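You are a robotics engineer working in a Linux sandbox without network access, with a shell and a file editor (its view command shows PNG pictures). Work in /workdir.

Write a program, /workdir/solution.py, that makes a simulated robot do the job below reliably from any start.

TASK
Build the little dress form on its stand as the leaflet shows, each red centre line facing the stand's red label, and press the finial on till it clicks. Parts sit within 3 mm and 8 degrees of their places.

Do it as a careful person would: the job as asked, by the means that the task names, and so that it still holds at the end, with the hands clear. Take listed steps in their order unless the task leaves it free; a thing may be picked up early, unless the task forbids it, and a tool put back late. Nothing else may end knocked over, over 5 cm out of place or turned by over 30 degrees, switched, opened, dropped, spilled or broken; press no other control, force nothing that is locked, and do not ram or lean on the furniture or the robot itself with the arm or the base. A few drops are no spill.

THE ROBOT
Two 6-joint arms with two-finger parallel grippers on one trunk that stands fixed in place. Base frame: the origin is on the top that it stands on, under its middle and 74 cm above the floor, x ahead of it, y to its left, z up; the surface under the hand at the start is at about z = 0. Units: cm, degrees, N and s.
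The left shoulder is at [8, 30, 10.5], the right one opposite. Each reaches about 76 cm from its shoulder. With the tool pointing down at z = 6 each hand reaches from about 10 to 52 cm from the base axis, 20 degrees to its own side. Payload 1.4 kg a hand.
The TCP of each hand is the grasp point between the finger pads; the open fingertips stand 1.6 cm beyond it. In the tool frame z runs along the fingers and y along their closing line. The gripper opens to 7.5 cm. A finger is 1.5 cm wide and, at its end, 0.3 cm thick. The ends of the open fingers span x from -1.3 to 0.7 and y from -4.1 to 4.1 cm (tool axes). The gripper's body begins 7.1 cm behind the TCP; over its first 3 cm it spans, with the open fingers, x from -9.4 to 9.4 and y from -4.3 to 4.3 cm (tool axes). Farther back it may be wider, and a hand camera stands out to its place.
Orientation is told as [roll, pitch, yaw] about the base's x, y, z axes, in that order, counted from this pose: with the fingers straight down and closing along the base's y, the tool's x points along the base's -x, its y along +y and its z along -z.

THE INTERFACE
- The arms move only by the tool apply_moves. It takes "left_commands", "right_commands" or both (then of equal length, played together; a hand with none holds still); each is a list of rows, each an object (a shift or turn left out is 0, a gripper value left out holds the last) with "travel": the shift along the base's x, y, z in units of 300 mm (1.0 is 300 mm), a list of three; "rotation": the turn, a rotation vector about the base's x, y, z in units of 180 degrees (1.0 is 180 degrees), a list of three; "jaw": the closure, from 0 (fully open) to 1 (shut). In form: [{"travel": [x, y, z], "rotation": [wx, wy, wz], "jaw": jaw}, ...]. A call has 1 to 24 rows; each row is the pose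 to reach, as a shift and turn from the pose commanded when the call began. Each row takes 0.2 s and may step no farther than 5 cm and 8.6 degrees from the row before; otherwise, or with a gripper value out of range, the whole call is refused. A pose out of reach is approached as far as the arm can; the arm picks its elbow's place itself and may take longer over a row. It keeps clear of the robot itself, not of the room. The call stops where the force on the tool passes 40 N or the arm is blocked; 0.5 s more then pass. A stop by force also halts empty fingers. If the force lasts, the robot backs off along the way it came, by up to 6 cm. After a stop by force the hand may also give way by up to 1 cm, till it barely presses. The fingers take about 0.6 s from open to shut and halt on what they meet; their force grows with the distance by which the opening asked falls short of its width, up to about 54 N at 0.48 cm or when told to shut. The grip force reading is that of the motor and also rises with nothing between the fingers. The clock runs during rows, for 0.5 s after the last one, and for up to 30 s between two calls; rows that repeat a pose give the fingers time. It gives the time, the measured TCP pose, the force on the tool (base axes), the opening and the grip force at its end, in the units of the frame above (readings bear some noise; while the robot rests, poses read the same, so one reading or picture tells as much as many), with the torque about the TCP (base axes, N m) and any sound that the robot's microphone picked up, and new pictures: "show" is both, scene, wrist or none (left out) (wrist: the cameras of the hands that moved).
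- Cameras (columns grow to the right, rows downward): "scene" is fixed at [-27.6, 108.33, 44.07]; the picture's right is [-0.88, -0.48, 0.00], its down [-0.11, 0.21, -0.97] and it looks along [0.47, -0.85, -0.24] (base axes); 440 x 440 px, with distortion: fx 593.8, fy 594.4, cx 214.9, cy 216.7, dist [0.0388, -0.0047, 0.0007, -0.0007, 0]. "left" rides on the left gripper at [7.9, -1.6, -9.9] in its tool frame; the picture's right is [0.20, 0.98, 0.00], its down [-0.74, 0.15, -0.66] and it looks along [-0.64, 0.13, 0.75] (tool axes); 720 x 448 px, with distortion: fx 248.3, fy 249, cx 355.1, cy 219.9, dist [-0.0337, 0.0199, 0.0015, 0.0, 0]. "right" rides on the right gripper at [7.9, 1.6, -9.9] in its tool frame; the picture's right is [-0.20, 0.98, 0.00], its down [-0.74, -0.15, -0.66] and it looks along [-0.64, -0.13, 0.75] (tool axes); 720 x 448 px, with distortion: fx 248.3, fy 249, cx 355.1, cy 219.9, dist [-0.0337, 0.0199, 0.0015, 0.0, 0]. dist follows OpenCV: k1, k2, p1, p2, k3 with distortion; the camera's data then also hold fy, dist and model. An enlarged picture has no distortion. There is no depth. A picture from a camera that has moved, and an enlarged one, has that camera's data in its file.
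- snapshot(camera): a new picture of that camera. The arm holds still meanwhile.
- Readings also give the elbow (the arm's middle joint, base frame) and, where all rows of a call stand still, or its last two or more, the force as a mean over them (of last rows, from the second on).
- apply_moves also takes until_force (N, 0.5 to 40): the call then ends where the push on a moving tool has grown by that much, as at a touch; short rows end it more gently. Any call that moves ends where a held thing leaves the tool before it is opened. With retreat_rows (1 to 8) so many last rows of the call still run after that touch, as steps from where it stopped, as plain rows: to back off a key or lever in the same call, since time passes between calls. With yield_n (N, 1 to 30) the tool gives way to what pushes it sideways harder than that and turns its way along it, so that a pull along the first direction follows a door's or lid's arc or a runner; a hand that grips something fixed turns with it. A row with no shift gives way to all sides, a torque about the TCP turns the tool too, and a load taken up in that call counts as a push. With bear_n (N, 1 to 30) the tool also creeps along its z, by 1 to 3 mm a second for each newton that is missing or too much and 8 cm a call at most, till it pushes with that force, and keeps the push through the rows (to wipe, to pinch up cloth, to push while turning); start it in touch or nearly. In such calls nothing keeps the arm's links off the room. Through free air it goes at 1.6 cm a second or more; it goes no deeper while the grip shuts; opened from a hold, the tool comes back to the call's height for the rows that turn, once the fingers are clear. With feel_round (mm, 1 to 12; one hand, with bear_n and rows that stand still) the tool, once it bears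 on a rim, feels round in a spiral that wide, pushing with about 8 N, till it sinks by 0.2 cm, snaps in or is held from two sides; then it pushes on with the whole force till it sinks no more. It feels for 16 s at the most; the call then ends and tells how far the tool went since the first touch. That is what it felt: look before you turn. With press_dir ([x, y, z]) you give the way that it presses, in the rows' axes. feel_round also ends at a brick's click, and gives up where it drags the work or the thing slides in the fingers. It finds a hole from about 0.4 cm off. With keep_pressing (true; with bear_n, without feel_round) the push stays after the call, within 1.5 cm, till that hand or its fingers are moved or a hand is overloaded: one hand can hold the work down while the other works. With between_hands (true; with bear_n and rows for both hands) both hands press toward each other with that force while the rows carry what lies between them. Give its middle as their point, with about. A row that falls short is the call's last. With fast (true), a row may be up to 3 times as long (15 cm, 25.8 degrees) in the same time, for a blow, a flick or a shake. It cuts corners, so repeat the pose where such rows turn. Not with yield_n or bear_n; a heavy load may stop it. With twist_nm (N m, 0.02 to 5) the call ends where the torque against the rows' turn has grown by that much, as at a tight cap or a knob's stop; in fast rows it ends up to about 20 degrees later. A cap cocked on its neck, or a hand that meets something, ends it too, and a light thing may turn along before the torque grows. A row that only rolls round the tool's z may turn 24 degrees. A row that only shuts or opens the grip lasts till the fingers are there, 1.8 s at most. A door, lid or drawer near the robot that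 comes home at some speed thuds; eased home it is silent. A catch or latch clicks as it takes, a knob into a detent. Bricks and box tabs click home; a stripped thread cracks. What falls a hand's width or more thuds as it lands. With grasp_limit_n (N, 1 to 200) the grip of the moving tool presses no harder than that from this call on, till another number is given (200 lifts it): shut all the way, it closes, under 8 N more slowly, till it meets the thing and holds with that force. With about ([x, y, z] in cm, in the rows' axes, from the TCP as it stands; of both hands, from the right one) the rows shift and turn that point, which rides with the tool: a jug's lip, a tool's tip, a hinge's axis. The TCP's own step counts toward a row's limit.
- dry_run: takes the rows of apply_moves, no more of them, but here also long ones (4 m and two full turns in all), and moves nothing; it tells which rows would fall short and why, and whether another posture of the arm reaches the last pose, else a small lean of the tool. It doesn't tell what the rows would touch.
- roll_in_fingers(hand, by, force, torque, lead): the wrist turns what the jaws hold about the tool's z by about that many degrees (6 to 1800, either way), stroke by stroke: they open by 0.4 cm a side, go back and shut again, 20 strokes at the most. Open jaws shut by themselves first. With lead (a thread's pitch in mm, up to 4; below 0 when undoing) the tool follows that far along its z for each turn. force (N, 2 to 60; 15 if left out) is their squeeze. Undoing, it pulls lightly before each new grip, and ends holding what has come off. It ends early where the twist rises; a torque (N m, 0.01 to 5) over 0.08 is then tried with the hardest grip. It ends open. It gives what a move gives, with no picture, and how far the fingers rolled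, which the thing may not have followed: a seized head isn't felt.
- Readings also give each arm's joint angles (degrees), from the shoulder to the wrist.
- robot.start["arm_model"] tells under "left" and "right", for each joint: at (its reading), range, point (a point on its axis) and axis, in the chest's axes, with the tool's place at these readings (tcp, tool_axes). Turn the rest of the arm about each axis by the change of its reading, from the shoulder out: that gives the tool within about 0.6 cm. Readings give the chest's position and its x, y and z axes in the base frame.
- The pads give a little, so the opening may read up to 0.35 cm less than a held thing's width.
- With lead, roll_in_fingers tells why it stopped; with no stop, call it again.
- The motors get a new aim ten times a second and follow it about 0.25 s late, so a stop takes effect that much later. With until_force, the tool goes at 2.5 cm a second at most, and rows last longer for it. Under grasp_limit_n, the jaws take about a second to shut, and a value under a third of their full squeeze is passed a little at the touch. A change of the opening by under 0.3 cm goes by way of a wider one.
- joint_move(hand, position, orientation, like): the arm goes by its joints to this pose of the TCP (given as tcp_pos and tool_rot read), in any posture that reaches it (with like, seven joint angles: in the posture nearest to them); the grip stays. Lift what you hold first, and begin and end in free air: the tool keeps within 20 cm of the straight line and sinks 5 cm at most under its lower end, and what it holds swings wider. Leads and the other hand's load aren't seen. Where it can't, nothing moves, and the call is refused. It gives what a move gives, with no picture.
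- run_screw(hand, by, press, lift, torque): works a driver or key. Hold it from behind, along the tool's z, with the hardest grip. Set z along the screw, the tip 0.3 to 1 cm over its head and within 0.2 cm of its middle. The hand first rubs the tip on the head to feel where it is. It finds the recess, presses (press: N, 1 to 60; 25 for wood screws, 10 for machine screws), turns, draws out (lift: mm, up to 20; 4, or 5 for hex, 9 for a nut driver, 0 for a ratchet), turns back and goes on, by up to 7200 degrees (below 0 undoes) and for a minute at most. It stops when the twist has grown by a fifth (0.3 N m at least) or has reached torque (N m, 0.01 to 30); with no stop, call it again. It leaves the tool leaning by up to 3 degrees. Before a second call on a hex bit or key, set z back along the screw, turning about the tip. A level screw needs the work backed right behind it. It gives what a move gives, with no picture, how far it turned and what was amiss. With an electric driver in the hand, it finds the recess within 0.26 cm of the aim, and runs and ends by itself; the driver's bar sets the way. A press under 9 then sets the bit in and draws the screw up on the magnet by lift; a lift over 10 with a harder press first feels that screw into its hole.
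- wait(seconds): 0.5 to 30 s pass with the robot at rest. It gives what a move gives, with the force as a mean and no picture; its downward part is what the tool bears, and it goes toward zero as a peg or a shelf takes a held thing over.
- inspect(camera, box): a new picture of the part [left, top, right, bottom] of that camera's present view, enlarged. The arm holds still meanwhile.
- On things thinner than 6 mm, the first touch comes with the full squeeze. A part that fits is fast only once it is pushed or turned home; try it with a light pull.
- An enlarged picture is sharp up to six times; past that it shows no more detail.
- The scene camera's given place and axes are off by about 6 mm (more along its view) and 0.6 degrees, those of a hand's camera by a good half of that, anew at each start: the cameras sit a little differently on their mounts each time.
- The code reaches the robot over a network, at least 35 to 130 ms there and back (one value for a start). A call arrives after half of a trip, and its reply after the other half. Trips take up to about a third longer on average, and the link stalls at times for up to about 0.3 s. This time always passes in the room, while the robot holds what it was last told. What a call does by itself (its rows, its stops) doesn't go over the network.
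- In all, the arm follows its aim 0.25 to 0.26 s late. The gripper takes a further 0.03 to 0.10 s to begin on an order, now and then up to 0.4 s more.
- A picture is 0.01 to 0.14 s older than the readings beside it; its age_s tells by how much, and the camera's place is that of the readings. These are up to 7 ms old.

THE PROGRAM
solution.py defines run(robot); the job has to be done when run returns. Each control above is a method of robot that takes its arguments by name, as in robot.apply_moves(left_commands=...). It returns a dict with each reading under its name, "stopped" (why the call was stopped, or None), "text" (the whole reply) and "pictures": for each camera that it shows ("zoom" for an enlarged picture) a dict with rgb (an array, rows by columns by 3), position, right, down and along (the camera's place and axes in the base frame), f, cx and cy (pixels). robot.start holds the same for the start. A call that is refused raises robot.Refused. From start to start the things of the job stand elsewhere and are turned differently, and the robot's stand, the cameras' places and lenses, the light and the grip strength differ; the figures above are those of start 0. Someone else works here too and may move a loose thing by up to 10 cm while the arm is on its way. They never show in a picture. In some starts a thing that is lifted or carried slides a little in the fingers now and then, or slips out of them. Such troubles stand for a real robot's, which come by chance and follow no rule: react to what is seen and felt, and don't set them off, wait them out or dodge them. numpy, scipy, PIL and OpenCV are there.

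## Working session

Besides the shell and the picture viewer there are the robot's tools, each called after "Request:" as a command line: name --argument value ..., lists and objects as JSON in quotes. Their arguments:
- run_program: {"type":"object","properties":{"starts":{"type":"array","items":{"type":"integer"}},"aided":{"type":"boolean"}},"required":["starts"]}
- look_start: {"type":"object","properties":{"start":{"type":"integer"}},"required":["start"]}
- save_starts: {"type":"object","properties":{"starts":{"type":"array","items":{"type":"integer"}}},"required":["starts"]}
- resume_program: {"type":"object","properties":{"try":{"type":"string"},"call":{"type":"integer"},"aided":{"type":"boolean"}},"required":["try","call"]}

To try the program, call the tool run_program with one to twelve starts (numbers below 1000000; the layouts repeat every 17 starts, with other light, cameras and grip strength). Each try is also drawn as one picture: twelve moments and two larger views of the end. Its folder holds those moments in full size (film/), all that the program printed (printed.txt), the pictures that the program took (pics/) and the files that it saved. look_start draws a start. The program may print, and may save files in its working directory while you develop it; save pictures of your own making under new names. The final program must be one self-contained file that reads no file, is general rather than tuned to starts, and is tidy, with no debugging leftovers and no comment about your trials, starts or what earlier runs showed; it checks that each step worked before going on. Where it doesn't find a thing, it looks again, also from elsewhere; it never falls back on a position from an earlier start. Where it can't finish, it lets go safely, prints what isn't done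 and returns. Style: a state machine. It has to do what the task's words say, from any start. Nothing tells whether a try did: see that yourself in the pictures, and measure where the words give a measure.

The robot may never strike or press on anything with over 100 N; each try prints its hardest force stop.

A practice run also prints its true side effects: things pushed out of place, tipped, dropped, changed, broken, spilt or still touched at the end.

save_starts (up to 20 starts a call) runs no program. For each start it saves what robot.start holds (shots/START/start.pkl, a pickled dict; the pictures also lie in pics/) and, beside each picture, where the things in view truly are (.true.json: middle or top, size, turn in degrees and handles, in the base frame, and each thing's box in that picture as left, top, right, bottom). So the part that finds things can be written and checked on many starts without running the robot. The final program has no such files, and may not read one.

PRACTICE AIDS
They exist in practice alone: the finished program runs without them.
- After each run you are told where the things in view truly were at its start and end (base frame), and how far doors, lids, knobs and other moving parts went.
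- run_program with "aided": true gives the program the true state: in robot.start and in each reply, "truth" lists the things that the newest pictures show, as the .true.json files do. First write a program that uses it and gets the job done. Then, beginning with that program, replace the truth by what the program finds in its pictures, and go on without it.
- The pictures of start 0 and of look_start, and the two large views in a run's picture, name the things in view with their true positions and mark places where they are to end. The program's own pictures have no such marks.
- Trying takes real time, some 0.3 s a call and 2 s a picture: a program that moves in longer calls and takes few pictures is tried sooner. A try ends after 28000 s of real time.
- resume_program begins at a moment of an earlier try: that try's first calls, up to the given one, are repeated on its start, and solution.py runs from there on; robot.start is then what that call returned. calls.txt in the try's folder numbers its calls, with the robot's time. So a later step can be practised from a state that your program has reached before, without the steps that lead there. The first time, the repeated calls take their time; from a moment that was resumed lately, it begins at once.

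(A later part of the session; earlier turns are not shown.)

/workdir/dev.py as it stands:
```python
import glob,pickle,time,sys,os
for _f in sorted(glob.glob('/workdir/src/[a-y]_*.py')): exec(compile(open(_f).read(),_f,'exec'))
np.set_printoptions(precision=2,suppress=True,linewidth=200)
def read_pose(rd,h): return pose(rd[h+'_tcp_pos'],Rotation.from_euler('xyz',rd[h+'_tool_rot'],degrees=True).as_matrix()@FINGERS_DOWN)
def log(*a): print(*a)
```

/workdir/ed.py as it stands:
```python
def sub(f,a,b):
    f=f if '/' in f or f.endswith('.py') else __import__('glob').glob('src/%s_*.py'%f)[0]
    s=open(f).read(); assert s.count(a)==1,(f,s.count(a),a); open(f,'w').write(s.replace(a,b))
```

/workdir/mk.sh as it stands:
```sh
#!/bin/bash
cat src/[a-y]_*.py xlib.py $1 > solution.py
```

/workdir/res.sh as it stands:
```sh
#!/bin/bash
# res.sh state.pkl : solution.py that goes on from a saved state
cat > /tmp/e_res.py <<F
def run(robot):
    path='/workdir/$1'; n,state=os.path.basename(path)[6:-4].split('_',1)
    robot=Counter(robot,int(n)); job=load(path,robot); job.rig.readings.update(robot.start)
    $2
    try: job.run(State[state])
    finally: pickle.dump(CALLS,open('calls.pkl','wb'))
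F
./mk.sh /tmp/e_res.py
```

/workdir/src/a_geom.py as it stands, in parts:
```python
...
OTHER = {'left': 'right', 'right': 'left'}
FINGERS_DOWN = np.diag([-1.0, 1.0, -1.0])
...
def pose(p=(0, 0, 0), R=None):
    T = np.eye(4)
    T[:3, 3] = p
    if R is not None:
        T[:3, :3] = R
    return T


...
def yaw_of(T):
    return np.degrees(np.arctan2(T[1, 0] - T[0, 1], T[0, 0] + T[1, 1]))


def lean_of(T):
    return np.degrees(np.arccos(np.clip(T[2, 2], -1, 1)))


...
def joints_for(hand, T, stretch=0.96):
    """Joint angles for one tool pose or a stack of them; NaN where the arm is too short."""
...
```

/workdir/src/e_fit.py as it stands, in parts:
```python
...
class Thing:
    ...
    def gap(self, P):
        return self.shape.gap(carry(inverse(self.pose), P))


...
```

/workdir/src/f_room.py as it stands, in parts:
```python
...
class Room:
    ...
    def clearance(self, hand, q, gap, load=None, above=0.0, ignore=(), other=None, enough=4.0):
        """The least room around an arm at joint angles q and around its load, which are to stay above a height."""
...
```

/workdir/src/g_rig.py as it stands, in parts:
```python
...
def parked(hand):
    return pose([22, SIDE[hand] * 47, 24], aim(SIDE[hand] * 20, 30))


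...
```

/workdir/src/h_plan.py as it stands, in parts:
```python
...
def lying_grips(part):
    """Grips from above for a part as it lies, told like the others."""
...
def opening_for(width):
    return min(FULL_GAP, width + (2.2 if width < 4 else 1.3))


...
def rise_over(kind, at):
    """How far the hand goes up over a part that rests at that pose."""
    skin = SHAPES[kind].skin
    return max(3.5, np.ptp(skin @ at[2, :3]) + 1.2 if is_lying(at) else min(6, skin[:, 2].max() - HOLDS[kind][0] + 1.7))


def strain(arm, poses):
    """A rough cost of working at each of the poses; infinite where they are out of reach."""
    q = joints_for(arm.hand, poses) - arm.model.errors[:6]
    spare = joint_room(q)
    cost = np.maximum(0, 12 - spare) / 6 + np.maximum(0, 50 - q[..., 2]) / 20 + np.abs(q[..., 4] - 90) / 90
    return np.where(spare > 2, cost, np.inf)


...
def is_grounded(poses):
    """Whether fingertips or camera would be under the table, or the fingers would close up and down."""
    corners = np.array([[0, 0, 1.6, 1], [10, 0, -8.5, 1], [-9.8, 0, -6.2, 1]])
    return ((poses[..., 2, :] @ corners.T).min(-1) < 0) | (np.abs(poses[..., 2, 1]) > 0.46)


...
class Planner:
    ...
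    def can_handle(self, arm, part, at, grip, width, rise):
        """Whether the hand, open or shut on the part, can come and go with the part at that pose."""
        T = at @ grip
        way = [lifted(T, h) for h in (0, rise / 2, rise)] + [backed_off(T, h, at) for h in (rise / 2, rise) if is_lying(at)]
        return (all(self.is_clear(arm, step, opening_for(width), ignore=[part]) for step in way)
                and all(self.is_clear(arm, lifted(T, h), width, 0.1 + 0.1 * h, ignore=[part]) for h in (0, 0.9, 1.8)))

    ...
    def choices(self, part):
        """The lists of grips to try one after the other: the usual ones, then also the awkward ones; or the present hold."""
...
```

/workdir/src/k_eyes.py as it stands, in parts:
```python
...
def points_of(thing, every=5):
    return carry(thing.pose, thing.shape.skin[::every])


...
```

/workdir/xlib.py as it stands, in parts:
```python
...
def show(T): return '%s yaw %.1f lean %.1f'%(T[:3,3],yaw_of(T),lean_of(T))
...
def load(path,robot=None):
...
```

```bash
cd /workdir; export OMP_NUM_THREADS=1; PYTHONPATH=. python - <<'E'
from ed import sub
sub('h',"'hip': (1.0, 3.7, (0, 180))","'hip': (0.7, 3.6, (0, 180))")
sub('h',"'bust': (1.4, 4.1, (0, 180))","'bust': (1.1, 3.7, (0, 180))")
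E
cat t49.py; cat t48.py; cat src/f_room.py
```

```text
sys=__import__('sys'); args=sys.argv[1:]; sys.argv[1:]=['none']
exec(open('t48.py').read())
name=args[0].replace('_',' ')
class Stop(Exception): pass
def nl(self,part,joint,seats,detour,keep_off):
    if part is not JOB[0].parts[name]: return _nl(self,part,joint,seats,detour,keep_off)
    print('part',show(part.pose),'middle',part.middle)
    poses,widths,dis=self.choices(part)[0]
    for g in range(len(poses)):
        T=part.pose@poses[g]
        if is_grounded(T): continue
        r=[]
        for arm in self.rig.arms.values():
            s=strain(arm,T[None])[0]
            r.append('%5.1f %s clr %.2f'%(s,self.can_handle(arm,part,part.pose,poses[g],widths[g],rise_over(part.kind,part.pose)) if s<99 else '-',self.room.clearance(arm.hand,joints_for(arm.hand,T),opening_for(widths[g]),other=self.parked[OTHER[arm.hand]],ignore=[part]) if s<99 else 0))
        print('  grip head %4.0f tilt %3.0f camup %d w %.1f | world tilt %3.0f'%(np.degrees(np.arctan2(poses[g][0,1],poses[g][1,1])),180-lean_of(poses[g]),poses[g][2,0]>0,widths[g],180-lean_of(T)),r)
    raise Stop
_nl=Planner.next_leg; Planner.next_leg=nl
for s in args[1:]:
    try: case((name,int(s)))
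    except Stop: pass
# offline: can a part that lies after a drop be built in?  t48.py COUNT names...
__name__='x'
exec(open('t25.py').read())
__name__='__main__'
DROPS=pickle.load(open('drops.pkl','rb')); MSG=[]
def log(tag,*a):
    if tag=='STATE': JOB[0]=a[1]
    if VERBOSE: _log(tag,*a)
    if tag=='TROUBLE': MSG.append(str(a[0])[:40] if isinstance(a[0],Trouble) else __import__('traceback').format_exc())
    if tag.strip()=='plan' and a[2]: MSG.append('%s:%s%s'%(a[0][:4],a[2].arm.hand[0],'F' if a[2].final else 'L' if is_lying(a[2].goal) else 'U'))
def search(self):
    self.setbacks[self.name]+=4
    for n in self.eyes.missing: self.parts[n]=self.eyes.last_seen[n]; self.room.things.append(self.parts[n])
    return State.CHOOSE
Job.search=search
_choose=Job.choose
Job.choose=lambda self: State.END if self.want in self.built else _choose(self)
Job.report=lambda self:None
def case(a):
    global N
    name,seed=a; rng=np.random.default_rng(seed); N=int(rng.integers(17)); del MSG[:]
    job=Job(Fake(N)); JOB[0]=job; survey(job); job.want=name; st=job.parts['stand'].middle
    for n in STEPS:
        if n==name: break
        job.parts[n].pose=job.place_of(n); job.built[n]=1
    for n in STEPS:
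        t=job.parts[n]
        if n not in job.built and n!=name and np.linalg.norm((t.middle-st)[:2])<FORM_ZONE and n not in ('cage','hip','waist'):
            s=job.planner.free_spots(t,[st]); t.pose=pose(s[rng.integers(len(s))],rz(rng.uniform(0,360)))
    part=job.parts[name]; home=part.middle.copy(); opts=[T for T in DROPS[part.kind] if lean_of(T)>25]
    for _ in range(500):
        T=opts[rng.integers(len(opts))]; p=home+(st-home)*rng.uniform(0,1)+rng.normal(size=3)*4; p[2]=0
        part.pose=resting(job.room,part.kind,rz(rng.uniform(0,360))@T[:3,:3],p[None])[0]; P=points_of(part,2)
        if min(t.gap(P).min() for t in job.room.things if t is not part)>0.2 and job.room.leaflet_gap(P).min()>0 and np.linalg.norm(P[:,:2],axis=1).min()>6 and min(foot_gap(h,P).min() for h in HANDS)>0: break
    info='%s seed %d layout %d at %s stand %.0f lean %.0f axis %.0f'%(name,seed,N,np.round(part.middle[:2]),np.linalg.norm((part.middle-st)[:2]),lean_of(part.pose),np.degrees(np.arctan2(part.pose[1,2],part.pose[0,2])))
    for arm in job.rig.arms.values(): job.rig.park(arm)
    t0=time.process_time(); job.name=name; job.run(State.CHOOSE)
    return name in job.built,info+' cpu %.0f '%(time.process_time()-t0)+' '.join(dict.fromkeys(MSG) if len(MSG)>12 else MSG)
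if sys.argv[1]=='one': print(case((sys.argv[2].replace('_',' '),int(sys.argv[3]))))
elif sys.argv[1]!='none':
    from multiprocessing import Pool
    for name in sys.argv[2:]:
        name=name.replace('_',' ')
        with Pool(2) as p: res=p.map(case,[(name,s) for s in range(int(sys.argv[1]))],1)
        print(name,sum(r[0] for r in res),'/',len(res),flush=True)
        for ok,info in res:
            if not ok or os.environ.get('ALL'): print('  ','ok ' if ok else 'BAD',info,flush=True)

# ---------------------------------------------------------------- keeping clear of things

TRAVEL_MARGIN = 1.6
WORK_MARGIN = 0.4
OVER_PARTS = 8.8
LEVERS = np.array([60.0, 60, 50, 30, 25, 14])
MAST = np.array([[0, 0, 2.5, 5.6], [0, 0, 8.5, 4.4]] + [[-0.36 * h, 0, 11 + h, 2.4] for h in range(0, 60, 3)])


def link_balls(joints):
    """Spheres that cover an arm from its foot to the wrist."""
    shoulder, elbow, wrist, knuckle, motor = joints
    centres = [np.linspace(shoulder * [1, 1, 0.4], shoulder, 2), np.linspace(shoulder, elbow, 8)[1:],
               np.linspace(elbow, wrist, 8)[1:], [knuckle, motor]]
    return np.c_[np.concatenate(centres), [5.5] * 2 + [5.2] + [5] * 6 + [5] * 2 + [3.8] * 5 + [4.2] * 2]


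def foot_gap(hand, P):
    """How far points are from the space that the robot keeps clear round an arm's foot plate and turret."""
    local = np.abs(P - TURRET * [1, SIDE[hand], 0])
    beyond = local - [2.7, 10.1, 4.2]
    plate = np.linalg.norm(beyond.clip(0), axis=1) + beyond.max(1).clip(None, 0) - 1
    return np.minimum(plate, np.maximum(np.hypot(local[:, 0], local[:, 1]) - 6.15, local[:, 2] - 8.9))


class Posture:
    """An arm at some joint angles, with its load, as an obstacle."""

    def __init__(self, hand, q, gap, load=None):
        T, joints = forward(hand, q)
        self.balls = link_balls(joints)
        self.things = [Thing('gripper', gripper_shape(hand, round(gap, 1)), T)] + ([load.moved(T @ load.pose)] if load else [])


def cruising(hand, q, gap, load):
    """Joint angles that lift the hand and its load straight up over all loose parts, leaning it no more than needed."""
    T = forward(hand, q)[0]
    skin = gripper_shape(hand, round(gap, 1)).skin[::3]
    if load is not None:
        skin = np.r_[skin, carry(load.pose, load.shape.skin[::3])]
    for lean in range(0, 60, 5):
        leaning = pose(T[:3, 3], rz(-SIDE[hand] * q[0]) @ ry(-lean) @ rz(SIDE[hand] * q[0]) @ T[:3, :3])
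        rise = OVER_PARTS + TRAVEL_MARGIN + 0.6 - carry(leaning, skin)[:, 2].min()
        if rise < 0.3 and lean == 0:
            break
        raised = joints_for(hand, shifted(leaning, rise * EZ))
        if joint_room(raised) > 5:
            return raised
    return q


def backing_off(q, room):
    """Steps out of a tight place, each in the direction that gains most room."""
    steps = np.degrees(np.diag(1.6 / LEVERS))
    for _ in range(4):
        if room(q) > TRAVEL_MARGIN + 1:
            return
        slope = np.array([room(q + 0.3 * step) - room(q - 0.3 * step) for step in steps])
        q = np.clip(q + unit(slope) @ steps, JOINT_LOW + 3, JOINT_HIGH - 3)
        yield q


def drawn_in(q):
    """The arm drawn back towards its foot, by halves and in full."""
    back = np.r_[min(q[0], 55), -22, 96, 66, 90, q[5]]
    return [(q + back) / 2, back]


def way_is_free(a, b, margins, room):
    """Whether the straight way in joint space keeps the margin, or near its ends what room there is."""
    length = np.linalg.norm(np.radians(b - a) * LEVERS)
    done = 0.0
    while done < length:
        margin = min(TRAVEL_MARGIN, margins[0] + 0.1 * done, margins[1] + 0.1 * (length - done))
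        spare = room(a + (b - a) * done / length) - margin
        if spare < 0:
            return False
        done += np.clip(spare, 0.8, 3.0)
    return True


class Room:
    """The board, the things on the table, how high those may be that aren't found yet, and where the arms stand."""

    def __init__(self):
        self.board = None
        self.things = []
        self.unseen = 11.0
        self.arms = {}
        self.random = np.random.default_rng(1)

    def inside_board(self, P):
        """How far within the board's border the points lie."""
        return (BOARD_HALF - np.abs((P - self.board[:3, 3]) @ self.board[:3, :2])).min(-1)

    def floor(self, P):
        return np.where(self.inside_board(P) > -0.15, BOARD_TOP, 0.0)

    def leaflet_gap(self, P):
        """Distance to the slope of the leaflet that stands behind the board."""
        behind = (P - self.board[:3, 3]) @ self.board[:3, 0] - BOARD_HALF[0] - 1.0
        return np.maximum(0.9 * (0.45 * P[:, 2] - behind), P[:, 2] - 28)

    def table_cells(self, centre, radius, step):
        """A grid of places round the centre at which a part could stand."""
        steps = np.arange(-radius, radius + 0.01, step)
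        cells = np.array(list(itertools.product(centre[0] + steps, centre[1] + steps, [0])))
        cells[:, 2] = self.floor(cells)
        feet = cdist(cells[:, :2], TURRET[:2] * [[0, 0], [1, 1], [1, -1]]).min(1)
        free = (feet > 6) & (cells[:, 0] > -10) & (np.abs(cells[:, 1]) < 60) & (self.leaflet_gap(cells) > 0.5)
        return cells[free & (np.linalg.norm(cells[:, :2] - centre[:2], axis=1) <= radius)]

    def clearance(self, hand, q, gap, load=None, above=0.0, ignore=(), other=None, enough=4.0):
        """The least room around an arm at joint angles q and around its load, which are to stay above a height."""
        own = Posture(hand, q, gap, load)
        balls, movers = own.balls, own.things
        skins = [carry(mover.pose, mover.shape.skin[::3]) for mover in movers]
        gaps = [(skin[:, 2] - self.floor(skin)).min() + spare for skin, spare in zip(skins, (0.35, 0.5))]
        gaps += [(balls[2:, 2] - balls[2:, 3]).min() - 1, (balls[-2, :3] - balls[1, :3]) @ rz(-SIDE[hand] * q[0])[:, 0] - 2]
        skin = np.concatenate(skins)
        gaps += [skin[:, 2].min() - max(above, self.unseen) + 0.5, self.leaflet_gap(skin).min() - 0.3,
                 (self.leaflet_gap(balls[:, :3]) - balls[:, 3]).min() - 1]
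        other = other or self.arms[OTHER[hand]]
        fixed = np.r_[MAST, other.balls + [0, 0, 0, 2]]
        near = np.r_[fixed, balls[1:7] - [0, 0, 0, 1.6]]
        gaps += [(cdist(skin, near[:, :3]) - near[:, 3]).min() - 0.4, foot_gap(hand, skins[0]).min() - 0.1,
                 (cdist(balls[2:, :3], fixed[:, :3]) - balls[2:, 3:] - fixed[:, 3]).min()]
        for thing in [*self.things, *other.things]:
            if min(gaps) < 0:
                break
            if thing in ignore:
                continue
            middle, spare = thing.middle, 2.0 * (thing in other.things)
            close = np.linalg.norm(balls[:, :3] - middle, axis=1) - balls[:, 3] < thing.shape.radius + enough
            close[:2] = False
            near = [m for m in movers if np.linalg.norm(m.middle - middle) < m.shape.radius + thing.shape.radius + enough]
            if close.any() or near:
                points = carry(thing.pose, thing.shape.skin)
                gaps += [mover.gap(points).min() - spare for mover in near]
                gaps += [(cdist(points[::3], balls[close, :3]) - balls[close, 3]).min() - 0.5 - spare] if close.any() else []
        return min(gaps)

    def route(self, hand, start, goal, gap, load=None, effort=3):
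        """Joint waypoints from start to goal, where possible higher than any loose part; None if there is no way."""
        if np.isnan(goal).any() or self.clearance(hand, goal, gap, load) < 0:
            return None
        stops = [start, cruising(hand, start, gap, load), cruising(hand, goal, gap, load), goal]
        if apart(forward(hand, start)[0], forward(hand, goal)[0])[0] > 5:
            ways = [self.search(hand, a, b, lambda q: self.clearance(hand, q, gap, load, above), load, min(effort, tries))
                    for a, b, above, tries in zip(stops, stops[1:], (0, OVER_PARTS, 0), (0, 2, 0))]
            if all(ways):
                return [start] + [q for way in ways for q in way[1:]]
        return self.search(hand, start, goal, lambda q: self.clearance(hand, q, gap, load), load, effort)

    def search(self, hand, start, goal, room, load, effort):
        """A lazy roadmap search in joint space."""
        def lean(q):
            return 0 if load is None else lean_of(forward(hand, q)[0] @ load.pose)

        nodes, margins = [start, goal], [min(TRAVEL_MARGIN, room(q) - 0.25) for q in (start, goal)]
        if margins[1] < -0.25:
            return None
        most_lean = max(lean(start), lean(goal)) + 50
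        known = {}
        for size in (0, 25, 60, 120)[:effort + 1]:
            if size == 25:
                ways_out = [q for end in (start, goal) for q in [*backing_off(end, room), *drawn_in(end)]]
                nodes += [q for q in ways_out if room(q) > 0.3 and lean(q) < most_lean]
                margins += [min(TRAVEL_MARGIN, room(q) - 0.25) for q in nodes[2:]]
            for _ in range(12 * size):
                if len(nodes) >= size:
                    break
                q = start + (goal - start) * np.clip(self.random.uniform(-0.3, 1.3), 0, 1)
                scatter = self.random.normal(size=6) * [12, 12, 12, 10, 6, 6] + [0, -14, 0, 0, 0, 0]
                q = q + scatter * self.random.uniform(0.3, 1 + size / 80)
                q = np.clip(q, JOINT_LOW + 8, np.minimum(JOINT_HIGH - 8, [150, 90, 160, 90, 170, 110]))
                if q[2] > 40 and lean(q) < most_lean and room(q) > TRAVEL_MARGIN + 0.5:
                    nodes.append(q)
                    margins.append(TRAVEL_MARGIN)
            cost = cdist(*[np.array(nodes) * [1, 1, 1, 0.6, 0.5, 0.3]] * 2) + 6
            for _ in range(1 + 3 * size):
                for (i, j), free in known.items():
                    cost[i, j] = cost[j, i] = cost[i, j] * free
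                before = dijkstra(cost, indices=1, return_predecessors=True)[1]
                if before[0] < 0:
                    break
                path = [0]
                while path[-1] != 1:
                    path.append(before[path[-1]])
                for i, j in zip(path, path[1:]):
                    if (i, j) not in known:
                        known[i, j] = way_is_free(nodes[i], nodes[j], (margins[i], margins[j]), room)
                    if not known[i, j]:
                        break
                else:
                    return [nodes[i] for i in path]
        return None
```

```bash
cd /workdir; cat src/k_eyes.py; cat src/j_find.py
```

```text
# ---------------------------------------------------------------- keeping track of things

# Everything that is to be found, in the order in which it is looked for.
KIT = ('stand', 'holder', 'hip', 'bust', 'waist', 'cage', 'pole', 'first arm', 'second arm', 'neck', 'finial', 'plate')

# Nearly round parts show their turn only by a small mark, so they are also fitted from these other turns.
VAGUE_TURNS = {'arm': (-28, -14, 14, 28), 'neck': (-18, -9, 9, 18)}
WIDE_TURNS = {'arm': tuple(range(-48, -313, -24))}

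Attempt = collections.namedtuple('Attempt', 'merit share part bases cameras')


def points_of(thing, every=5):
    return carry(thing.pose, thing.shape.skin[::every])


def shows_turn(thing, shots):
    """Whether anything is in view that tells how the part is turned about its axis; of an arm, only the hook does."""
    if thing.kind == 'arm':
        return sum((shot.outline(thing)[2] == METAL).sum() for shot in shots) > 10
    return thing.kind not in ('plate', 'finial')


def turned_like(at, model):
    return at @ pose(R=rz(-yaw_of(inverse(model) @ at)))


class Eyes:
    """Knows where the things of the kit are, and keeps that in step with what the cameras show."""

    def __init__(self, planner):
        self.planner, self.rig, self.room = planner, planner.rig, planner.room
        self.parts = {}
        self.last_seen = {}
        self.doubted = []

    @property
    def missing(self):
        return [name for name in KIT if name not in self.parts]

    def forget(self, name):
        self.last_seen[name] = thing = self.parts.pop(name)
        if thing in self.room.things:
            self.room.things.remove(thing)

    def calibrate(self):
        """Finds the fingers and the board, and returns the pictures taken for that."""
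        arms, taken = list(self.rig.arms.values()), []
        for arm in arms:
            picture = self.rig.robot.start['pictures'][arm.hand]
            arm.find_fingers(Lens(picture, arm.cast))
            taken.append((arm, arm.snapshot(picture)))
        for turn in (0, 35, -30):
            for arm in arms:
                start = arm.tool
                way = [start, lifted(start @ pose(R=ry(-22)), 6)] if turn == 0 else [start]
                arm.follow([joints_for(arm.hand, T, 9) for T in [*way, lookout(arm.hand, turn)]])
                self.rig.pause()
                taken.append((arm, arm.snapshot()))
                if arm.model.eye is arm.model.mount:
                    arm.find_fingers(taken[-1][1].lens)
            self.room.board = find_board([shot for _, shot in taken])
            if self.room.board is not None:
                for arm, shot in taken[::-1]:
                    arm.locate(shot)
                if all(arm.model.sightings for arm in arms):
                    break
        if not any(arm.model.sightings for arm in arms):
            self.room.board = None
            raise Trouble('the project board is nowhere to be seen')
        self.rig.recentre([shot for _, shot in taken])
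        return taken

    def free_arms(self, place):
        """The arms that hold nothing, the one on that side first."""
        return sorted((arm for arm in self.rig.arms.values() if not arm.load), key=lambda arm: -SIDE[arm.hand] * place[1])

    def look_round(self, scout, arm, looks):
        self.rig.park(arm.other)
        return [(arm, shot) for shot in (scout.look(arm) for _ in range(looks)) if shot]

    def survey(self, taken):
        """Looks over the whole table with both hands and finds what it can."""
        scout = Scout(self.planner, self.room.board[:3, 3], 45, [shot for _, shot in taken])
        for arm in self.rig.arms.values():
            taken = taken + self.look_round(scout, arm, 5)
        for arm, shot in taken:
            if not shot.located:
                arm.locate(shot)
        self.rig.recentre(scout.shots)
        finder = Finder(self.room, self.room.board[:3, 3], 58)
        for shot in scout.shots:
            finder.add(shot)
        self.identify(finder)
        return scout, finder

    def search(self, centre, radius, looks, tools=None):
        """Looks round a place, with one free hand after the other, until nothing is missing."""
        arms = self.free_arms(centre)
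        for arm in arms:
            arm.climb()
        self.room.unseen = 10.5
        scout, finder = tools or (Scout(self.planner, centre, radius), Finder(self.room, centre, radius + 10))
        for arm in arms:
            for _, shot in self.look_round(scout, arm, looks):
                finder.add(shot)
            self.identify(finder)
            if not self.missing:
                break

    def identify(self, finder):
        """Finds missing things in the finder's pictures: first those that surely stand there, then others by a closer look."""
        for thorough in (False, True):
            for name in self.missing:
                for thing, share in itertools.islice(finder.find(kind_of(name), thorough), 3 if thorough else 1):
                    if self.holds_up(thing) if thorough else share > SURE:
                        self.parts[name] = thing
                        self.room.things.append(thing)
                        log('   found', name, thing)
                        break
        if not self.missing:
            self.room.unseen = 0.0

    def holds_up(self, thing):
        """Whether an enlarged picture from close by bears a find out."""
        arm = self.free_arms(thing.middle)[0]
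        self.rig.park(arm.other)
        self.look_from(arm, self.planner.viewpoints(arm, points_of(thing), [arm.other.tool], []))
        enough = SURE if is_lying(thing.pose) else (PRESENT + SURE) / 2
        return self.confirm(thing, arm, enough) is not None and is_possible(self.room, thing)

    def look_from(self, arm, views):
        """Takes a picture from the first of the poses that the arm gets to, or else from where it is; tells which."""
        arrived = any(arm.travel(T, 1) for T in views)
        if not arrived:
            log('   no viewpoint', len(views))
        self.rig.pause()
        arm.snapshot()
        return arrived

    def refit(self, thing, shots, starts, doubt, base=None):
        """Fits a thing, and its base with it, from one start after the other until it shows plainly; tells the support."""
        others = [other for other in self.room.things if other not in (thing, base)]

        def attempt(at, reach, handicap=0):
            part, cameras = thing.moved(at, doubt(thing.moved(at), reach)), [copy.copy(shot) for shot in shots]
            bases = [base.moved(base.pose, spread([0.3, 0.3, 1], [0.16 * reach] * 2 + [0.03]))] if base else []
            fit([part, *bases], cameras, others, [r for r in (1.2, 0.8, 0.45, 0.2, 0.1) if r <= reach])
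            share, merit = support(part, cameras, others + bases)
            return Attempt(merit - handicap, share, part, bases, cameras)

        attempts = []
        for late, (at, reach) in enumerate(starts):
            fresh = [attempt(at, reach, late)]
            part = copy.copy(fresh[0].part)
            if face_front(part, fresh[0].cameras, others + fresh[0].bases):
                fresh.append(attempt(part.pose, reach, late - 4))
            turns = VAGUE_TURNS.get(thing.kind, ()) + WIDE_TURNS.get(thing.kind, ()) * (late == 0)
            attempts += fresh + [attempt(option.part.pose @ pose(R=rz(turn)), 0.5, late + 5 + min(8, abs(turn) / 6))
                                 for option in fresh for turn in turns]
            best = max(attempts, key=lambda option: (option.share > PRESENT, option.merit))
            if late and best.share > PLAIN:
                break
        if not shows_turn(thing, best.cameras) and not shows_turn(best.part, best.cameras):
            best.part.pose = turned_like(best.part.pose, thing.pose)
        log('      refit', thing.kind, '%.2f' % best.share, [best.part, *best.bases], best.cameras, others)
        if best.share > PRESENT:
            for known, fitted in zip([*shots, thing, base], [*best.cameras, best.part, *best.bases]):
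                known.pose = fitted.pose
        return best.share

    def confirm(self, thing, arm, enough=PRESENT):
        """Measures a loose part from close by; tells the error of the arm's pose there, or None if the part is gone."""
        shot = arm.zoom(points_of(thing))
        starts = [(thing.pose, 0.5), (thing.pose, 1.2)]
        if self.refit(thing, [shot], starts, lambda part, reach: loose_doubt(self.room, part, 8 * reach, 0.6 * reach)) > enough:
            return arm.error_in(shot)
        return None

    def measure_load(self, arm, shots, base=None):
        """Measures how the part lies in the fingers, even if it has slid; tells the error of the arm's pose, or None."""
        held, tool = arm.carried(), arm.tool
        slides = [pose([x, 0, z], ry(turn)) for x, z, turn in
                  [(0, 0, 0), (0, 0.8, 0), (0, 0, 14), (0, 0, -14), (0.8, 0.3, 0), (-0.8, 0.3, 0), (0, 0.5, 28), (0, 0.5, -28)]]
        starts = [(held.pose, 0.5), (held.pose, 0.8)] + [(tool @ slide @ arm.load.pose, 1.2) for slide in slides]
        for shot in shots:
            shot.doubt = shot.doubt + spread(0.1, 0.05)
        if self.refit(held, shots, starts, lambda part, width: spread(6 * width ** 2, 0.5 * width ** 2), base) <= PRESENT:
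            return None
        error = arm.error_in(shots[0])
        arm.load.pose = inverse(tool) @ error @ held.pose
        return error

    def check_round(self, shot):
        """The names of the things that the picture should show and doesn't."""
        edges, gone = EdgeMap(shot), []
        screens = self.room.things + [arm.carried() for arm in self.rig.arms.values() if arm.load]
        for name, thing in self.parts.items():
            if thing in self.room.things and np.linalg.norm(thing.middle - shot.eye) < 36 and self.doubted.count(name) < 2:
                in_view = shot.sees(points_of(thing), [other for other in screens if other is not thing]).mean()
                (hits,), (total,) = edges.match(thing.kind, thing.pose[None], 0.6)
                if in_view > 0.75 and total > 0.7 and thing.pose[2, 3] < 4 and name != 'holder':
                    log('      round', name, '%.2f' % (hits / total))
                    if hits < 0.2 * total:
                        gone.append(name)
        self.doubted += gone
        return gone

# ---------------------------------------------------------------- finding parts

def directions(count):
    z, around = np.linspace(-1, 1, count), 2.39996 * np.arange(count)
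    return np.c_[np.sqrt(1 - z * z) * np.cos(around), np.sqrt(1 - z * z) * np.sin(around), z]


SIGHT_LINES = directions(200)

# The share of its outline that pictures must bear out for a part to be worth a look, there, surely there, or plain to see.
FAINT, PRESENT, SURE, PLAIN = 0.24, 0.4, 0.5, 0.62

# The turns that a coarse search has to tell apart, for a part that stands upright.
SEARCH_TURNS = {
    'stand': range(0, 180, 15), 'holder': range(0, 90, 22), 'hip': range(0, 180, 15), 'bust': range(0, 360, 18),
    'waist': range(0, 180, 18), 'cage': range(0, 180, 15), 'arm': range(0, 360, 45), 'neck': (0, 90), 'finial': (0,),
    'plate': (0,), 'pole': (0, 30, 60),
}


@functools.cache
def sketch(kind, line):
    """Some points of a part's outline as seen along one of the sight lines, and their normals."""
    P, N, _, _ = SHAPES[kind].outline(SHAPES[kind].middle + 30 * SIGHT_LINES[line])
    return np.stack([P, N])[:, np.linspace(0, len(P) - 1, 40).astype(int)].astype('f4')


@functools.cache
def attitudes(kind):
    """The ways, other than upright, in which a part can come to rest."""
    skin, downs = SHAPES[kind].skin - SHAPES[kind].middle, directions(1500)
    height = (skin @ downs.T).max(0)
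    found = [-EZ]
    for i in np.argsort(height):
        if height[i] <= height[downs @ downs[i] > 0.97].min() + 0.01 and (found @ downs[i]).max() < 0.75:
            found.append(downs[i])
    return [turn_between(down, -EZ) if down[2] < 0.999 else rx(180) for down in found[1:]]


class EdgeMap:
    """For each pixel of a picture and each of eight directions, how far it is to an edge that runs so."""

    def __init__(self, shot):
        self.shot = shot
        r, g, b = np.moveaxis(shot.lens.tones(1.0), -1, 0)
        channels = np.dstack([(r + g + b) / 3, r - b, 1.4 * (r - g)])
        gx, gy = (cv2.Sobel(channels, cv2.CV_32F, *order) / 8 for order in ((1, 0), (0, 1)))
        even, odd = (gx * gx - gy * gy).sum(-1), 2 * (gx * gy).sum(-1)
        strength, angle = np.hypot(even, odd) ** 0.5, np.arctan2(odd, even) / 2
        y, x = np.indices(r.shape, 'f4')
        beside = [cv2.remap(strength, x + s * np.cos(angle), y + s * np.sin(angle), cv2.INTER_LINEAR) for s in (-1, 1)]
        blue = cv2.erode(blue_in(shot.lens), np.ones((5, 5), 'u1')) > 0
        edge = (strength >= np.maximum(*beside)) & (strength > max(0.018, 3.5 * np.median(strength))) & ~blue
        self.distance = np.array([cv2.distanceTransform((~edge | (np.cos(2 * angle - k * np.pi / 4) < 0.72)).astype('u1'), cv2.DIST_L2, 3)
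                                  for k in range(8)])
        coarse = np.c_[x[::4, ::4].ravel(), y[::4, ::4].ravel()]
        free = shot.sees(carry(shot.pose, 24 * shot.lens.rays(coarse.astype(float))))
        self.free = cv2.resize(free.reshape(x[::4, ::4].shape).astype('u1'), r.shape[::-1], interpolation=cv2.INTER_NEAREST) > 0

    def look_up(self, C):
        """Rows and columns of points in the camera's frame, and whether the picture shows them."""
        uv = self.shot.lens.pixels(C)
        u, v = np.moveaxis(np.clip(uv + 0.5, 0, self.shot.lens.size - 1).astype(int), -1, 0)
        return v, u, self.free[v, u] & (C[..., 2] > 1)

    def is_bare(self, P):
        """Whether the picture shows the points, and no edge anywhere near them."""
        C = carry(inverse(self.shot.pose), P)
        v, u, shown = self.look_up(C)
        reach = 3.2 * self.shot.lens.f[0] / np.maximum(C[:, 2], 1)
        around = cv2.distanceTransform(self.free.astype('u1'), cv2.DIST_L2, 3)[v, u]
        return shown & (self.distance[:, v, u].min(0) > reach) & (around > reach)

    def match(self, kind, poses, tolerance):
        """For each pose, how much of the outline lies on edges, and how much of it the picture shows."""
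        local = (inverse(self.shot.pose) @ poses).astype('f4')
        R, middle = local[:, :3, :3], local[:, :3, :3] @ SHAPES[kind].middle + local[:, :3, 3]
        near = self.shot.lens.shows(self.shot.lens.pixels(middle), -10) & (np.linalg.norm(middle, axis=1) < 58) & (middle[:, 2] > 4)
        hits, total = np.zeros((2, len(poses)))
        if near.any():
            lines, index = np.unique((-(middle[near, None] @ R[near])[:, 0] @ SIGHT_LINES.T).argmax(1), return_inverse=True)
            turned_sketch = np.array([sketch(kind, line) for line in lines])[index] @ R[near, None].swapaxes(-1, -2)
            C, N = turned_sketch[:, 0] + local[near, None, :3, 3], turned_sketch[:, 1]
            v, u, shown = self.look_up(C)
            way = np.round(np.arctan2(N[..., 1], N[..., 0]) * 8 / np.pi).astype(int) % 8
            miss = self.distance[way, v, u] * C[..., 2] / self.shot.lens.f[0] / tolerance
            hits[near], total[near] = (np.maximum(0, 1 - miss * miss) * shown).mean(1), shown.mean(1)
        return hits, total


def resting(room, kind, turn, places):
    """Poses of a part that is turned so and rests at each of the places, leaning where it is on the board's edge."""
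    skin = (SHAPES[kind].skin - SHAPES[kind].middle) @ turn.T
    foot = skin[skin[:, 2] < skin[:, 2].min() + 0.3, :2]
    local = (places - room.board[:3, 3]) @ room.board[:3, :2]
    beyond = np.abs(local) - BOARD_HALF
    outward = (np.sign(local) * (beyond == beyond.max(1, keepdims=True))) @ room.board[:2, :2].T
    beyond, extent = beyond.max(1), foot @ outward.T
    lean = np.where((beyond > 0) & (beyond < -extent.min(0) - 0.1), BOARD_TOP / np.maximum(beyond + extent.max(0), 1.8), 0)
    R = Rotation.from_rotvec(np.cross(EZ, np.c_[outward, 0 * lean]) * lean[:, None]).as_matrix()
    poses = np.tile(np.eye(4), (len(places), 1, 1))
    poses[:, :3, :3] = R @ turn
    poses[:, :3, 3] = np.c_[places[:, :2], np.where(beyond > 0, lean * extent.max(0), BOARD_TOP)]
    poses[:, :3, 3] -= R @ (turn @ SHAPES[kind].middle + skin[:, 2].min() * EZ)
    return poses


def is_possible(room, thing):
    """Whether a find is neither sunk in the table nor one with a known thing of its kind."""
    return carry(thing.pose, thing.shape.skin)[:, 2].min() > room.floor(thing.middle) - 0.85 and all(
        known.gap(thing.middle[None])[0] > 0.6 for known in room.things if known.kind == thing.kind)


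def loose_doubt(room, thing, turn, shift):
    """How far off a loose part may be; where it stands flat, it can neither lean nor float."""
    foot = carry(thing.pose, thing.shape.skin[thing.shape.skin[:, 2] < 0.3])
    inside = room.inside_board(foot)
    if lean_of(thing.pose) < 3 and thing.pose[2, 3] < 1 and (inside.min() > -0.5 * np.ptp(inside) + 0.8 or inside.max() < -0.8):
        return spread([1.5 if thing.kind == 'pole' else 0.25] * 2 + [turn], [shift, shift, 0.04])
    return spread([max(3, turn / 3)] * 2 + [turn], [shift, shift, 0.25])


# The red marks: points along each, the way it faces, and how many degrees round the part its surroundings reach.
MARKS = {kind: (SHAPES[kind].solids[0].front_line(), -EY, sweep)
         for kind, sweep in (('hip', 20), ('waist', 24), ('bust', 22), ('neck', 36))}
MARKS['stand'] = (along_line([0, -3.8, 1.4], [0, -2.6, 1.4]), EZ, 80)


def red_evidence(thing, shots, others):
    """How strongly the pictures speak for the red mark where the thing's pose has it: over 0 for, under 0 against."""
    line, normal, sweep = MARKS[thing.kind]
    fan = carry(thing.pose, [line @ rz(angle).T for angle in np.linspace(-sweep, sweep, 25)])
    total = 0.0
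    for shot in shots:
        facing = unit(shot.eye - fan[12]) @ thing.pose[:3, :3] @ normal
        seen = shot.sees(fan[12], [thing, *others]) & (facing > 0.25)
        if seen.sum() >= 4:
            tones = sample(shot.lens.tones(1.0), shot.project(fan[:, seen]))
            redness = np.median(tones[..., 0] - tones[..., 1], 1)
            contrast = redness[8:17].max() - max(np.median(redness[:7]), np.median(redness[-7:]))
            pixels = min(2, 0.19 * facing[seen].mean() * shot.lens.f[0] / np.linalg.norm(shot.eye - thing.middle))
            total += seen.mean() * pixels * np.clip(contrast / (0.025 * pixels + 0.015) - 1, -0.7, 1)
    return total


def face_front(thing, shots, others):
    """Turns a part about its axis to where the pictures have its red mark; True if that changed its pose."""
    if thing.kind not in MARKS:
        return False
    poses = [thing.pose @ pose(R=rz(turn)) for turn in (ROUND if thing.kind == 'neck' else (0, 180))]
    evidence = np.array([red_evidence(thing.moved(at), shots, others) for at in poses])
    if evidence.max() - evidence[0] < 0.15 + 0.3 * evidence.max():
        return False
    thing.pose = poses[(ndimage.gaussian_filter1d(evidence, len(poses) / 20, mode='wrap') + evidence / 2).argmax()]
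    return True


class Finder:
    """Searches pictures for parts round a place on the table."""

    def __init__(self, room, centre, radius):
        self.room, self.maps = room, []
        self.cells = room.table_cells(centre, radius, 1.0)

    def add(self, shot):
        self.maps.append(EdgeMap(shot))
        self.cells = self.cells[~self.maps[-1].is_bare(self.cells + EZ)]

    def score(self, kind, poses, tolerance):
        hits, total = np.sum([edges.match(kind, poses, tolerance) for edges in self.maps], 0)
        return hits / (total + 0.8)

    def proposals(self, kind, turns, count):
        """The poses, well apart, at which the part's outline lies best on the edges."""
        cells = self.cells
        for thing in self.room.things:
            if (thing.kind, kind) != ('holder', 'pole') and thing.pose[2, 3] < 4:
                cells = cells[thing.gap(cells + 0.6 * EZ) > 0.3]
        if not len(cells):
            return []
        scores = np.array([self.score(kind, resting(self.room, kind, turn, cells), 1.0) for turn in turns])
        steps = np.array(list(itertools.product((-0.5, 0, 0.5), (-0.5, 0, 0.5), [0])))
        found = []
        for _ in range(4 * count):
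            i, j = np.unravel_index(scores.argmax(), scores.shape)
            alike = [np.trace(turn.T @ turns[i]) > 2.3 for turn in turns]
            scores[np.ix_(alike, np.linalg.norm(cells - cells[j], axis=1) < 1.9)] = 0
            poses = np.concatenate([resting(self.room, kind, rz(d) @ turns[i], cells[j] + steps) for d in (-7, 0, 7)])
            fine = self.score(kind, poses, 0.5)
            found.append((fine.max(), poses[fine.argmax()]))
        return [at for score, at in sorted(found, key=lambda item: -item[0])[:count] if score > 0.2]

    def views(self, thing):
        """The pictures that show the thing best."""
        points = carry(thing.pose, thing.shape.skin[::10])
        worth = [edges.shot.sees(points, self.room.things).mean() / np.linalg.norm(edges.shot.eye - thing.middle) for edges in self.maps]
        return [self.maps[i].shot for i in np.argsort(worth)[::-1][:6] if worth[i] > 0.006]

    def verified(self, thing):
        """Fits the part, and tells how far the pictures bear it out."""
        shots = self.views(thing)
        for reaches in ((0.7, 0.4), (0.25, 0.15)):
            thing.doubt = loose_doubt(self.room, thing, 12, 0.6)
            fit([thing], shots, self.room.things, reaches, cameras=False)
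        values = [trace.support() for trace in trace_all([thing], shots, self.room.things, 0.1)]
        return sum(value.mean() for value in values) / (len(values) + 0.5) if len(values) > 1 else 0.0

    def find(self, kind, any_way_up):
        """Yields what could be a part of that kind and isn't known yet, with its support: the likeliest first, none twice."""
        starts = self.proposals(kind, [rz(yaw) for yaw in SEARCH_TURNS[kind]], 3)
        starts += [thing.pose for thing in self.room.things if (thing.kind, kind) == ('holder', 'pole')]
        if any_way_up and kind not in ('stand', 'holder', 'plate'):
            starts += self.proposals(kind, [rz(yaw) @ turn for turn in attitudes(kind) for yaw in range(0, 360, 20)], 6)
        finds = [(thing, self.verified(thing)) for thing in (Thing(kind, SHAPES[kind], at) for at in starts)]
        log('      find', kind, any_way_up, np.round([share for _, share in finds], 2))
        offered = []
        for thing, share in sorted(finds, key=lambda find: 0.12 * is_lying(find[0].pose) - find[1]):
            if share > FAINT and is_possible(self.room, thing) and all(np.linalg.norm(thing.middle - place) > 2 for place in offered):
                offered.append(thing.middle)
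                if face_front(thing, [edges.shot for edges in self.maps], self.room.things):
                    self.verified(thing)
                yield thing, share
```

```bash
cd /workdir; export OMP_NUM_THREADS=1; cat > t51.py <<'E'
exec(open('/workdir/fake.py').read())
exec(open('xlib.py').read()); PICS=False
job=load(sys.argv[1],None); name=sys.argv[2]; pl=job.planner; part=job.parts[name]
print(show(part.pose),part.middle,'axis',part.pose[:3,2]); 
for n,t in job.parts.items(): print('  ',n,t.middle,'gap %.1f'%t.gap(points_of(part,2)).min())
for label,ch in (('usual',pl.choices(part)[0]),('lying',lying_grips(part))):
  print(label,len(ch))
  for g,w,d in ch:
    T=part.pose@g
    if is_grounded(T): continue
    r=[]
    for arm in job.rig.arms.values():
        s=strain(arm,T[None])[0]
        r.append('%5.1f %s clr %.2f'%(s,pl.can_handle(arm,part,part.pose,g,w,rise_over(part.kind,part.pose)) if s<99 else '-',job.room.clearance(arm.hand,joints_for(arm.hand,T),opening_for(w),other=pl.parked[OTHER[arm.hand]],ignore=[part]) if s<99 else 0))
    print('  grip at',g[:3,3],'w %.1f | world heading %4.0f tilt %3.0f'%(w,yaw_of(T@pose(R=FINGERS_DOWN)),180-lean_of(T)),r)
E
python t51.py runs/034_start1015/state_0458_CHOOSE.pkl bust; ls runs/034_start1015/
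```

```text
[37.28  2.9   4.93] yaw 43.3 lean 115.0 [39.89  0.37  2.77] axis [ 0.65 -0.63 -0.42]
   stand [ 32.01 -11.76   2.61] gap 3.9
   holder [46.06  0.98  1.7 ] gap 0.2
   hip [ 32.17 -11.76  12.9 ] gap 5.5
   waist [ 31.99 -11.78  17.31] gap 9.0
   first arm [  7.47 -13.06   3.54] gap 24.1
   neck [ 36.55 -31.96   2.52] gap 26.4
   finial [ 8.17 -4.08  1.55] gap 26.7
   plate [ 46.83 -42.43   1.  ] gap 37.7
   pole [ 31.98 -11.89   6.74] gap 6.6
   second arm [17.37 12.67  4.22] gap 17.4
   cage [ 31.91 -11.79   8.11] gap 5.8
   bust [39.89  0.37  2.77] gap -0.1
usual 34
  grip at [0.   0.96 8.37] w 1.3 | world heading  -44 tilt  40 ['  inf - clr 0.00', '  inf - clr 0.00']
  grip at [0.   0.95 8.25] w 1.3 | world heading  -44 tilt  35 ['  inf - clr 0.00', '  inf - clr 0.00']
  grip at [0.   0.92 8.12] w 1.3 | world heading  -43 tilt  30 ['  inf - clr 0.00', '  inf - clr 0.00']
  grip at [0.   0.9  7.98] w 1.3 | world heading  -43 tilt  25 ['  inf - clr 0.00', '  inf - clr 0.00']
lying 21
  grip at [0.   1.14 8.14] w 1.3 | world heading  -43 tilt  32 ['  inf - clr 0.00', '  inf - clr 0.00']
  grip at [0.   1.15 7.98] w 1.3 | world heading  -43 tilt  24 ['  inf - clr 0.00', '  inf - clr 0.00']
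  grip at [5.8  0.92 4.63] w 1.1 | world heading -125 tilt  46 ['  inf - clr 0.00', '  inf - clr 0.00']
  grip at [5.92 0.81 4.63] w 1.1 | world heading -123 tilt  53 ['  inf - clr 0.00', '  inf - clr 0.00']
  grip at [5.8  0.92 4.63] w 1.1 | world heading   55 tilt  46 ['  inf - clr 0.00', '  inf - clr 0.00']
  grip at [5.52 1.07 4.63] w 1.1 | world heading   51 tilt  34 ['  inf - clr 0.00', '  inf - clr 0.00']
  grip at [5.36 1.12 4.63] w 1.1 | world heading   50 tilt  29 ['  inf - clr 0.00', '  inf - clr 0.00']
  grip at [5.21 1.15 4.63] w 1.1 | world heading   48 tilt  26 ['  inf - clr 0.00', '  inf - clr 0.00']
  grip at [5.04 1.15 4.63] w 1.1 | world heading   46 tilt  25 ['  inf - clr 0.00', '  inf - clr 0.00']
  grip at [4.89 1.13 4.63] w 1.1 | world heading   44 tilt  26 ['  inf - clr 0.00', '  inf - clr 0.00']
  grip at [-5.88  0.84  4.63] w 1.1 | world heading -143 tilt  46 ['  inf - clr 0.00', '  inf - clr 0.00']
  grip at [-5.76  0.94  4.63] w 1.1 | world heading -141 tilt  40 ['  inf - clr 0.00', '  inf - clr 0.00']
  grip at [-5.62  1.03  4.63] w 1.1 | world heading -139 tilt  34 ['  inf - clr 0.00', '  inf - clr 0.00']
  grip at [-5.47  1.09  4.63] w 1.1 | world heading -137 tilt  29 ['  inf - clr 0.00', '  inf - clr 0.00']
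  grip at [-5.31  1.13  4.63] w 1.1 | world heading -136 tilt  26 ['  inf - clr 0.00', '  inf - clr 0.00']
  grip at [-5.16  1.15  4.63] w 1.1 | world heading -134 tilt  25 ['  inf - clr 0.00', '  inf - clr 0.00']
  grip at [-4.99  1.15  4.63] w 1.1 | world heading -132 tilt  26 ['  inf - clr 0.00', '  inf - clr 0.00']
  grip at [-4.84  1.12  4.63] w 1.1 | world heading -130 tilt  29 ['  inf - clr 0.00', '  inf - clr 0.00']
  grip at [-5.76  0.94  4.63] w 1.1 | world heading   39 tilt  40 ['  inf - clr 0.00', '  0.3 False clr -1.50']
  grip at [-5.88  0.84  4.63] w 1.1 | world heading   37 tilt  46 ['  inf - clr 0.00', '  0.4 False clr -1.50']
  grip at [-5.99  0.73  4.63] w 1.1 | world heading   35 tilt  53 ['  inf - clr 0.00', '  0.3 False clr -1.46']
calls.pkl
calls.txt
film
film.png
finder_0040.pkl
finder_0066.pkl
finder_0079.pkl
finder_0104.pkl
finder_0127.pkl
finder_0423.pkl
finder_0453.pkl
finder_0470.pkl
finder_0486.pkl
finder_0502.pkl
fit_0045_cage.jpg
fit_0049_pole.jpg
fit_0054_arm.jpg
fit_0070_cage.jpg
fit_0082_cage.jpg
fit_0109_cage.jpg
fit_0134_neck.jpg
fit_0146_neck.jpg
fit_0153_neck.jpg
fit_0159_pole.jpg
fit_0178_pole.jpg
fit_0186_pole.jpg
fit_0193_pole.jpg
fit_0199_pole.jpg
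fit_0205_pole.jpg
fit_0212_cage.jpg
fit_0231_cage.jpg
fit_0239_cage.jpg
fit_0244_cage.jpg
fit_0250_cage.jpg
fit_0256_cage.jpg
fit_0262_hip.jpg
fit_0276_hip.jpg
fit_0283_hip.jpg
fit_0288_hip.jpg
fit_0304_hip.jpg
fit_0310_hip.jpg
fit_0315_hip.jpg
fit_0321_hip.jpg
fit_0327_hip.jpg
fit_0333_waist.jpg
fit_0351_waist.jpg
fit_0359_waist.jpg
fit_0364_waist.jpg
fit_0370_waist.jpg
fit_0376_waist.jpg
fit_0382_bust.jpg
fit_0398_bust.jpg
fit_0430_bust.jpg
fit_0442_bust.jpg
fit_0458_bust.jpg
fit_0474_bust.jpg
fit_0490_bust.jpg
fit_0506_bust.jpg
log.txt
pics
printed.txt
solution.py
start.pkl
state_0082_CHOOSE.pkl
state_0082_SEARCH.pkl
state_0127_CHOOSE.pkl
state_0153_CHOOSE.pkl
state_0205_CHOOSE.pkl
state_0256_CHOOSE.pkl
state_0283_CHOOSE.pkl
state_0327_CHOOSE.pkl
state_0376_CHOOSE.pkl
state_0390_RECOVER.pkl
state_0391_CHOOSE.pkl
state_0409_RECOVER.pkl
state_0410_SEARCH.pkl
state_0423_CHOOSE.pkl
state_0437_RECOVER.pkl
state_0442_SEARCH.pkl
state_0458_CHOOSE.pkl
state_0458_RECOVER.pkl
state_0459_CHOOSE.pkl
state_0459_SEARCH.pkl
state_0474_CHOOSE.pkl
state_0474_RECOVER.pkl
state_0475_CHOOSE.pkl
state_0475_SEARCH.pkl
state_0490_CHOOSE.pkl
state_0490_RECOVER.pkl
state_0491_CHOOSE.pkl
state_0491_SEARCH.pkl
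state_0506_CHOOSE.pkl
state_0506_RECOVER.pkl
state_0507_CHOOSE.pkl
```

```bash
cd /workdir; ls runs/030_start306/*.pkl | grep -E "state_03[0-3]"; ./res.sh runs/030_start306/state_0320_CHOOSE.pkl "job.setbacks.clear(); _c=Job.choose; Job.choose=lambda s: State.WITHDRAW if 'bust' in s.built or s.setbacks['bust']>5 else _c(s)"; tail -8 solution.py; ls runs | tail -20
```

```text
runs/030_start306/state_0304_RECOVER.pkl
runs/030_start306/state_0305_SEARCH.pkl
runs/030_start306/state_0320_CHOOSE.pkl
runs/030_start306/state_0320_RECOVER.pkl
runs/030_start306/state_0321_CHOOSE.pkl
runs/030_start306/state_0321_SEARCH.pkl
runs/030_start306/state_0336_CHOOSE.pkl
runs/030_start306/state_0336_RECOVER.pkl
runs/030_start306/state_0337_CHOOSE.pkl
runs/030_start306/state_0337_SEARCH.pkl
            cv2.imwrite('fit_%04d_%s.jpg'%(n,kind),np.hstack([overlay(z,trial,others) for z in shots[:3]]),[cv2.IMWRITE_JPEG_QUALITY,80])
    else: print(tag,*map(fmt,a))
def run(robot):
    path='/workdir/runs/030_start306/state_0320_CHOOSE.pkl'; n,state=os.path.basename(path)[6:-4].split('_',1)
    robot=Counter(robot,int(n)); job=load(path,robot); job.rig.readings.update(robot.start)
    job.setbacks.clear(); _c=Job.choose; Job.choose=lambda s: State.WITHDRAW if 'bust' in s.built or s.setbacks['bust']>5 else _c(s)
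    try: job.run(State[state])
    finally: pickle.dump(CALLS,open('calls.pkl','wb'))
030_start305
030_start306
031_start1003
031_start1004
031_start1005
031_start1006
031_start1007
031_start1008
031_start1009
031_start1010
032_start306
033_start306
034_start1011
034_start1012
034_start1013
034_start1014
034_start1015
034_start1016
034_start1017
034_start1018
```

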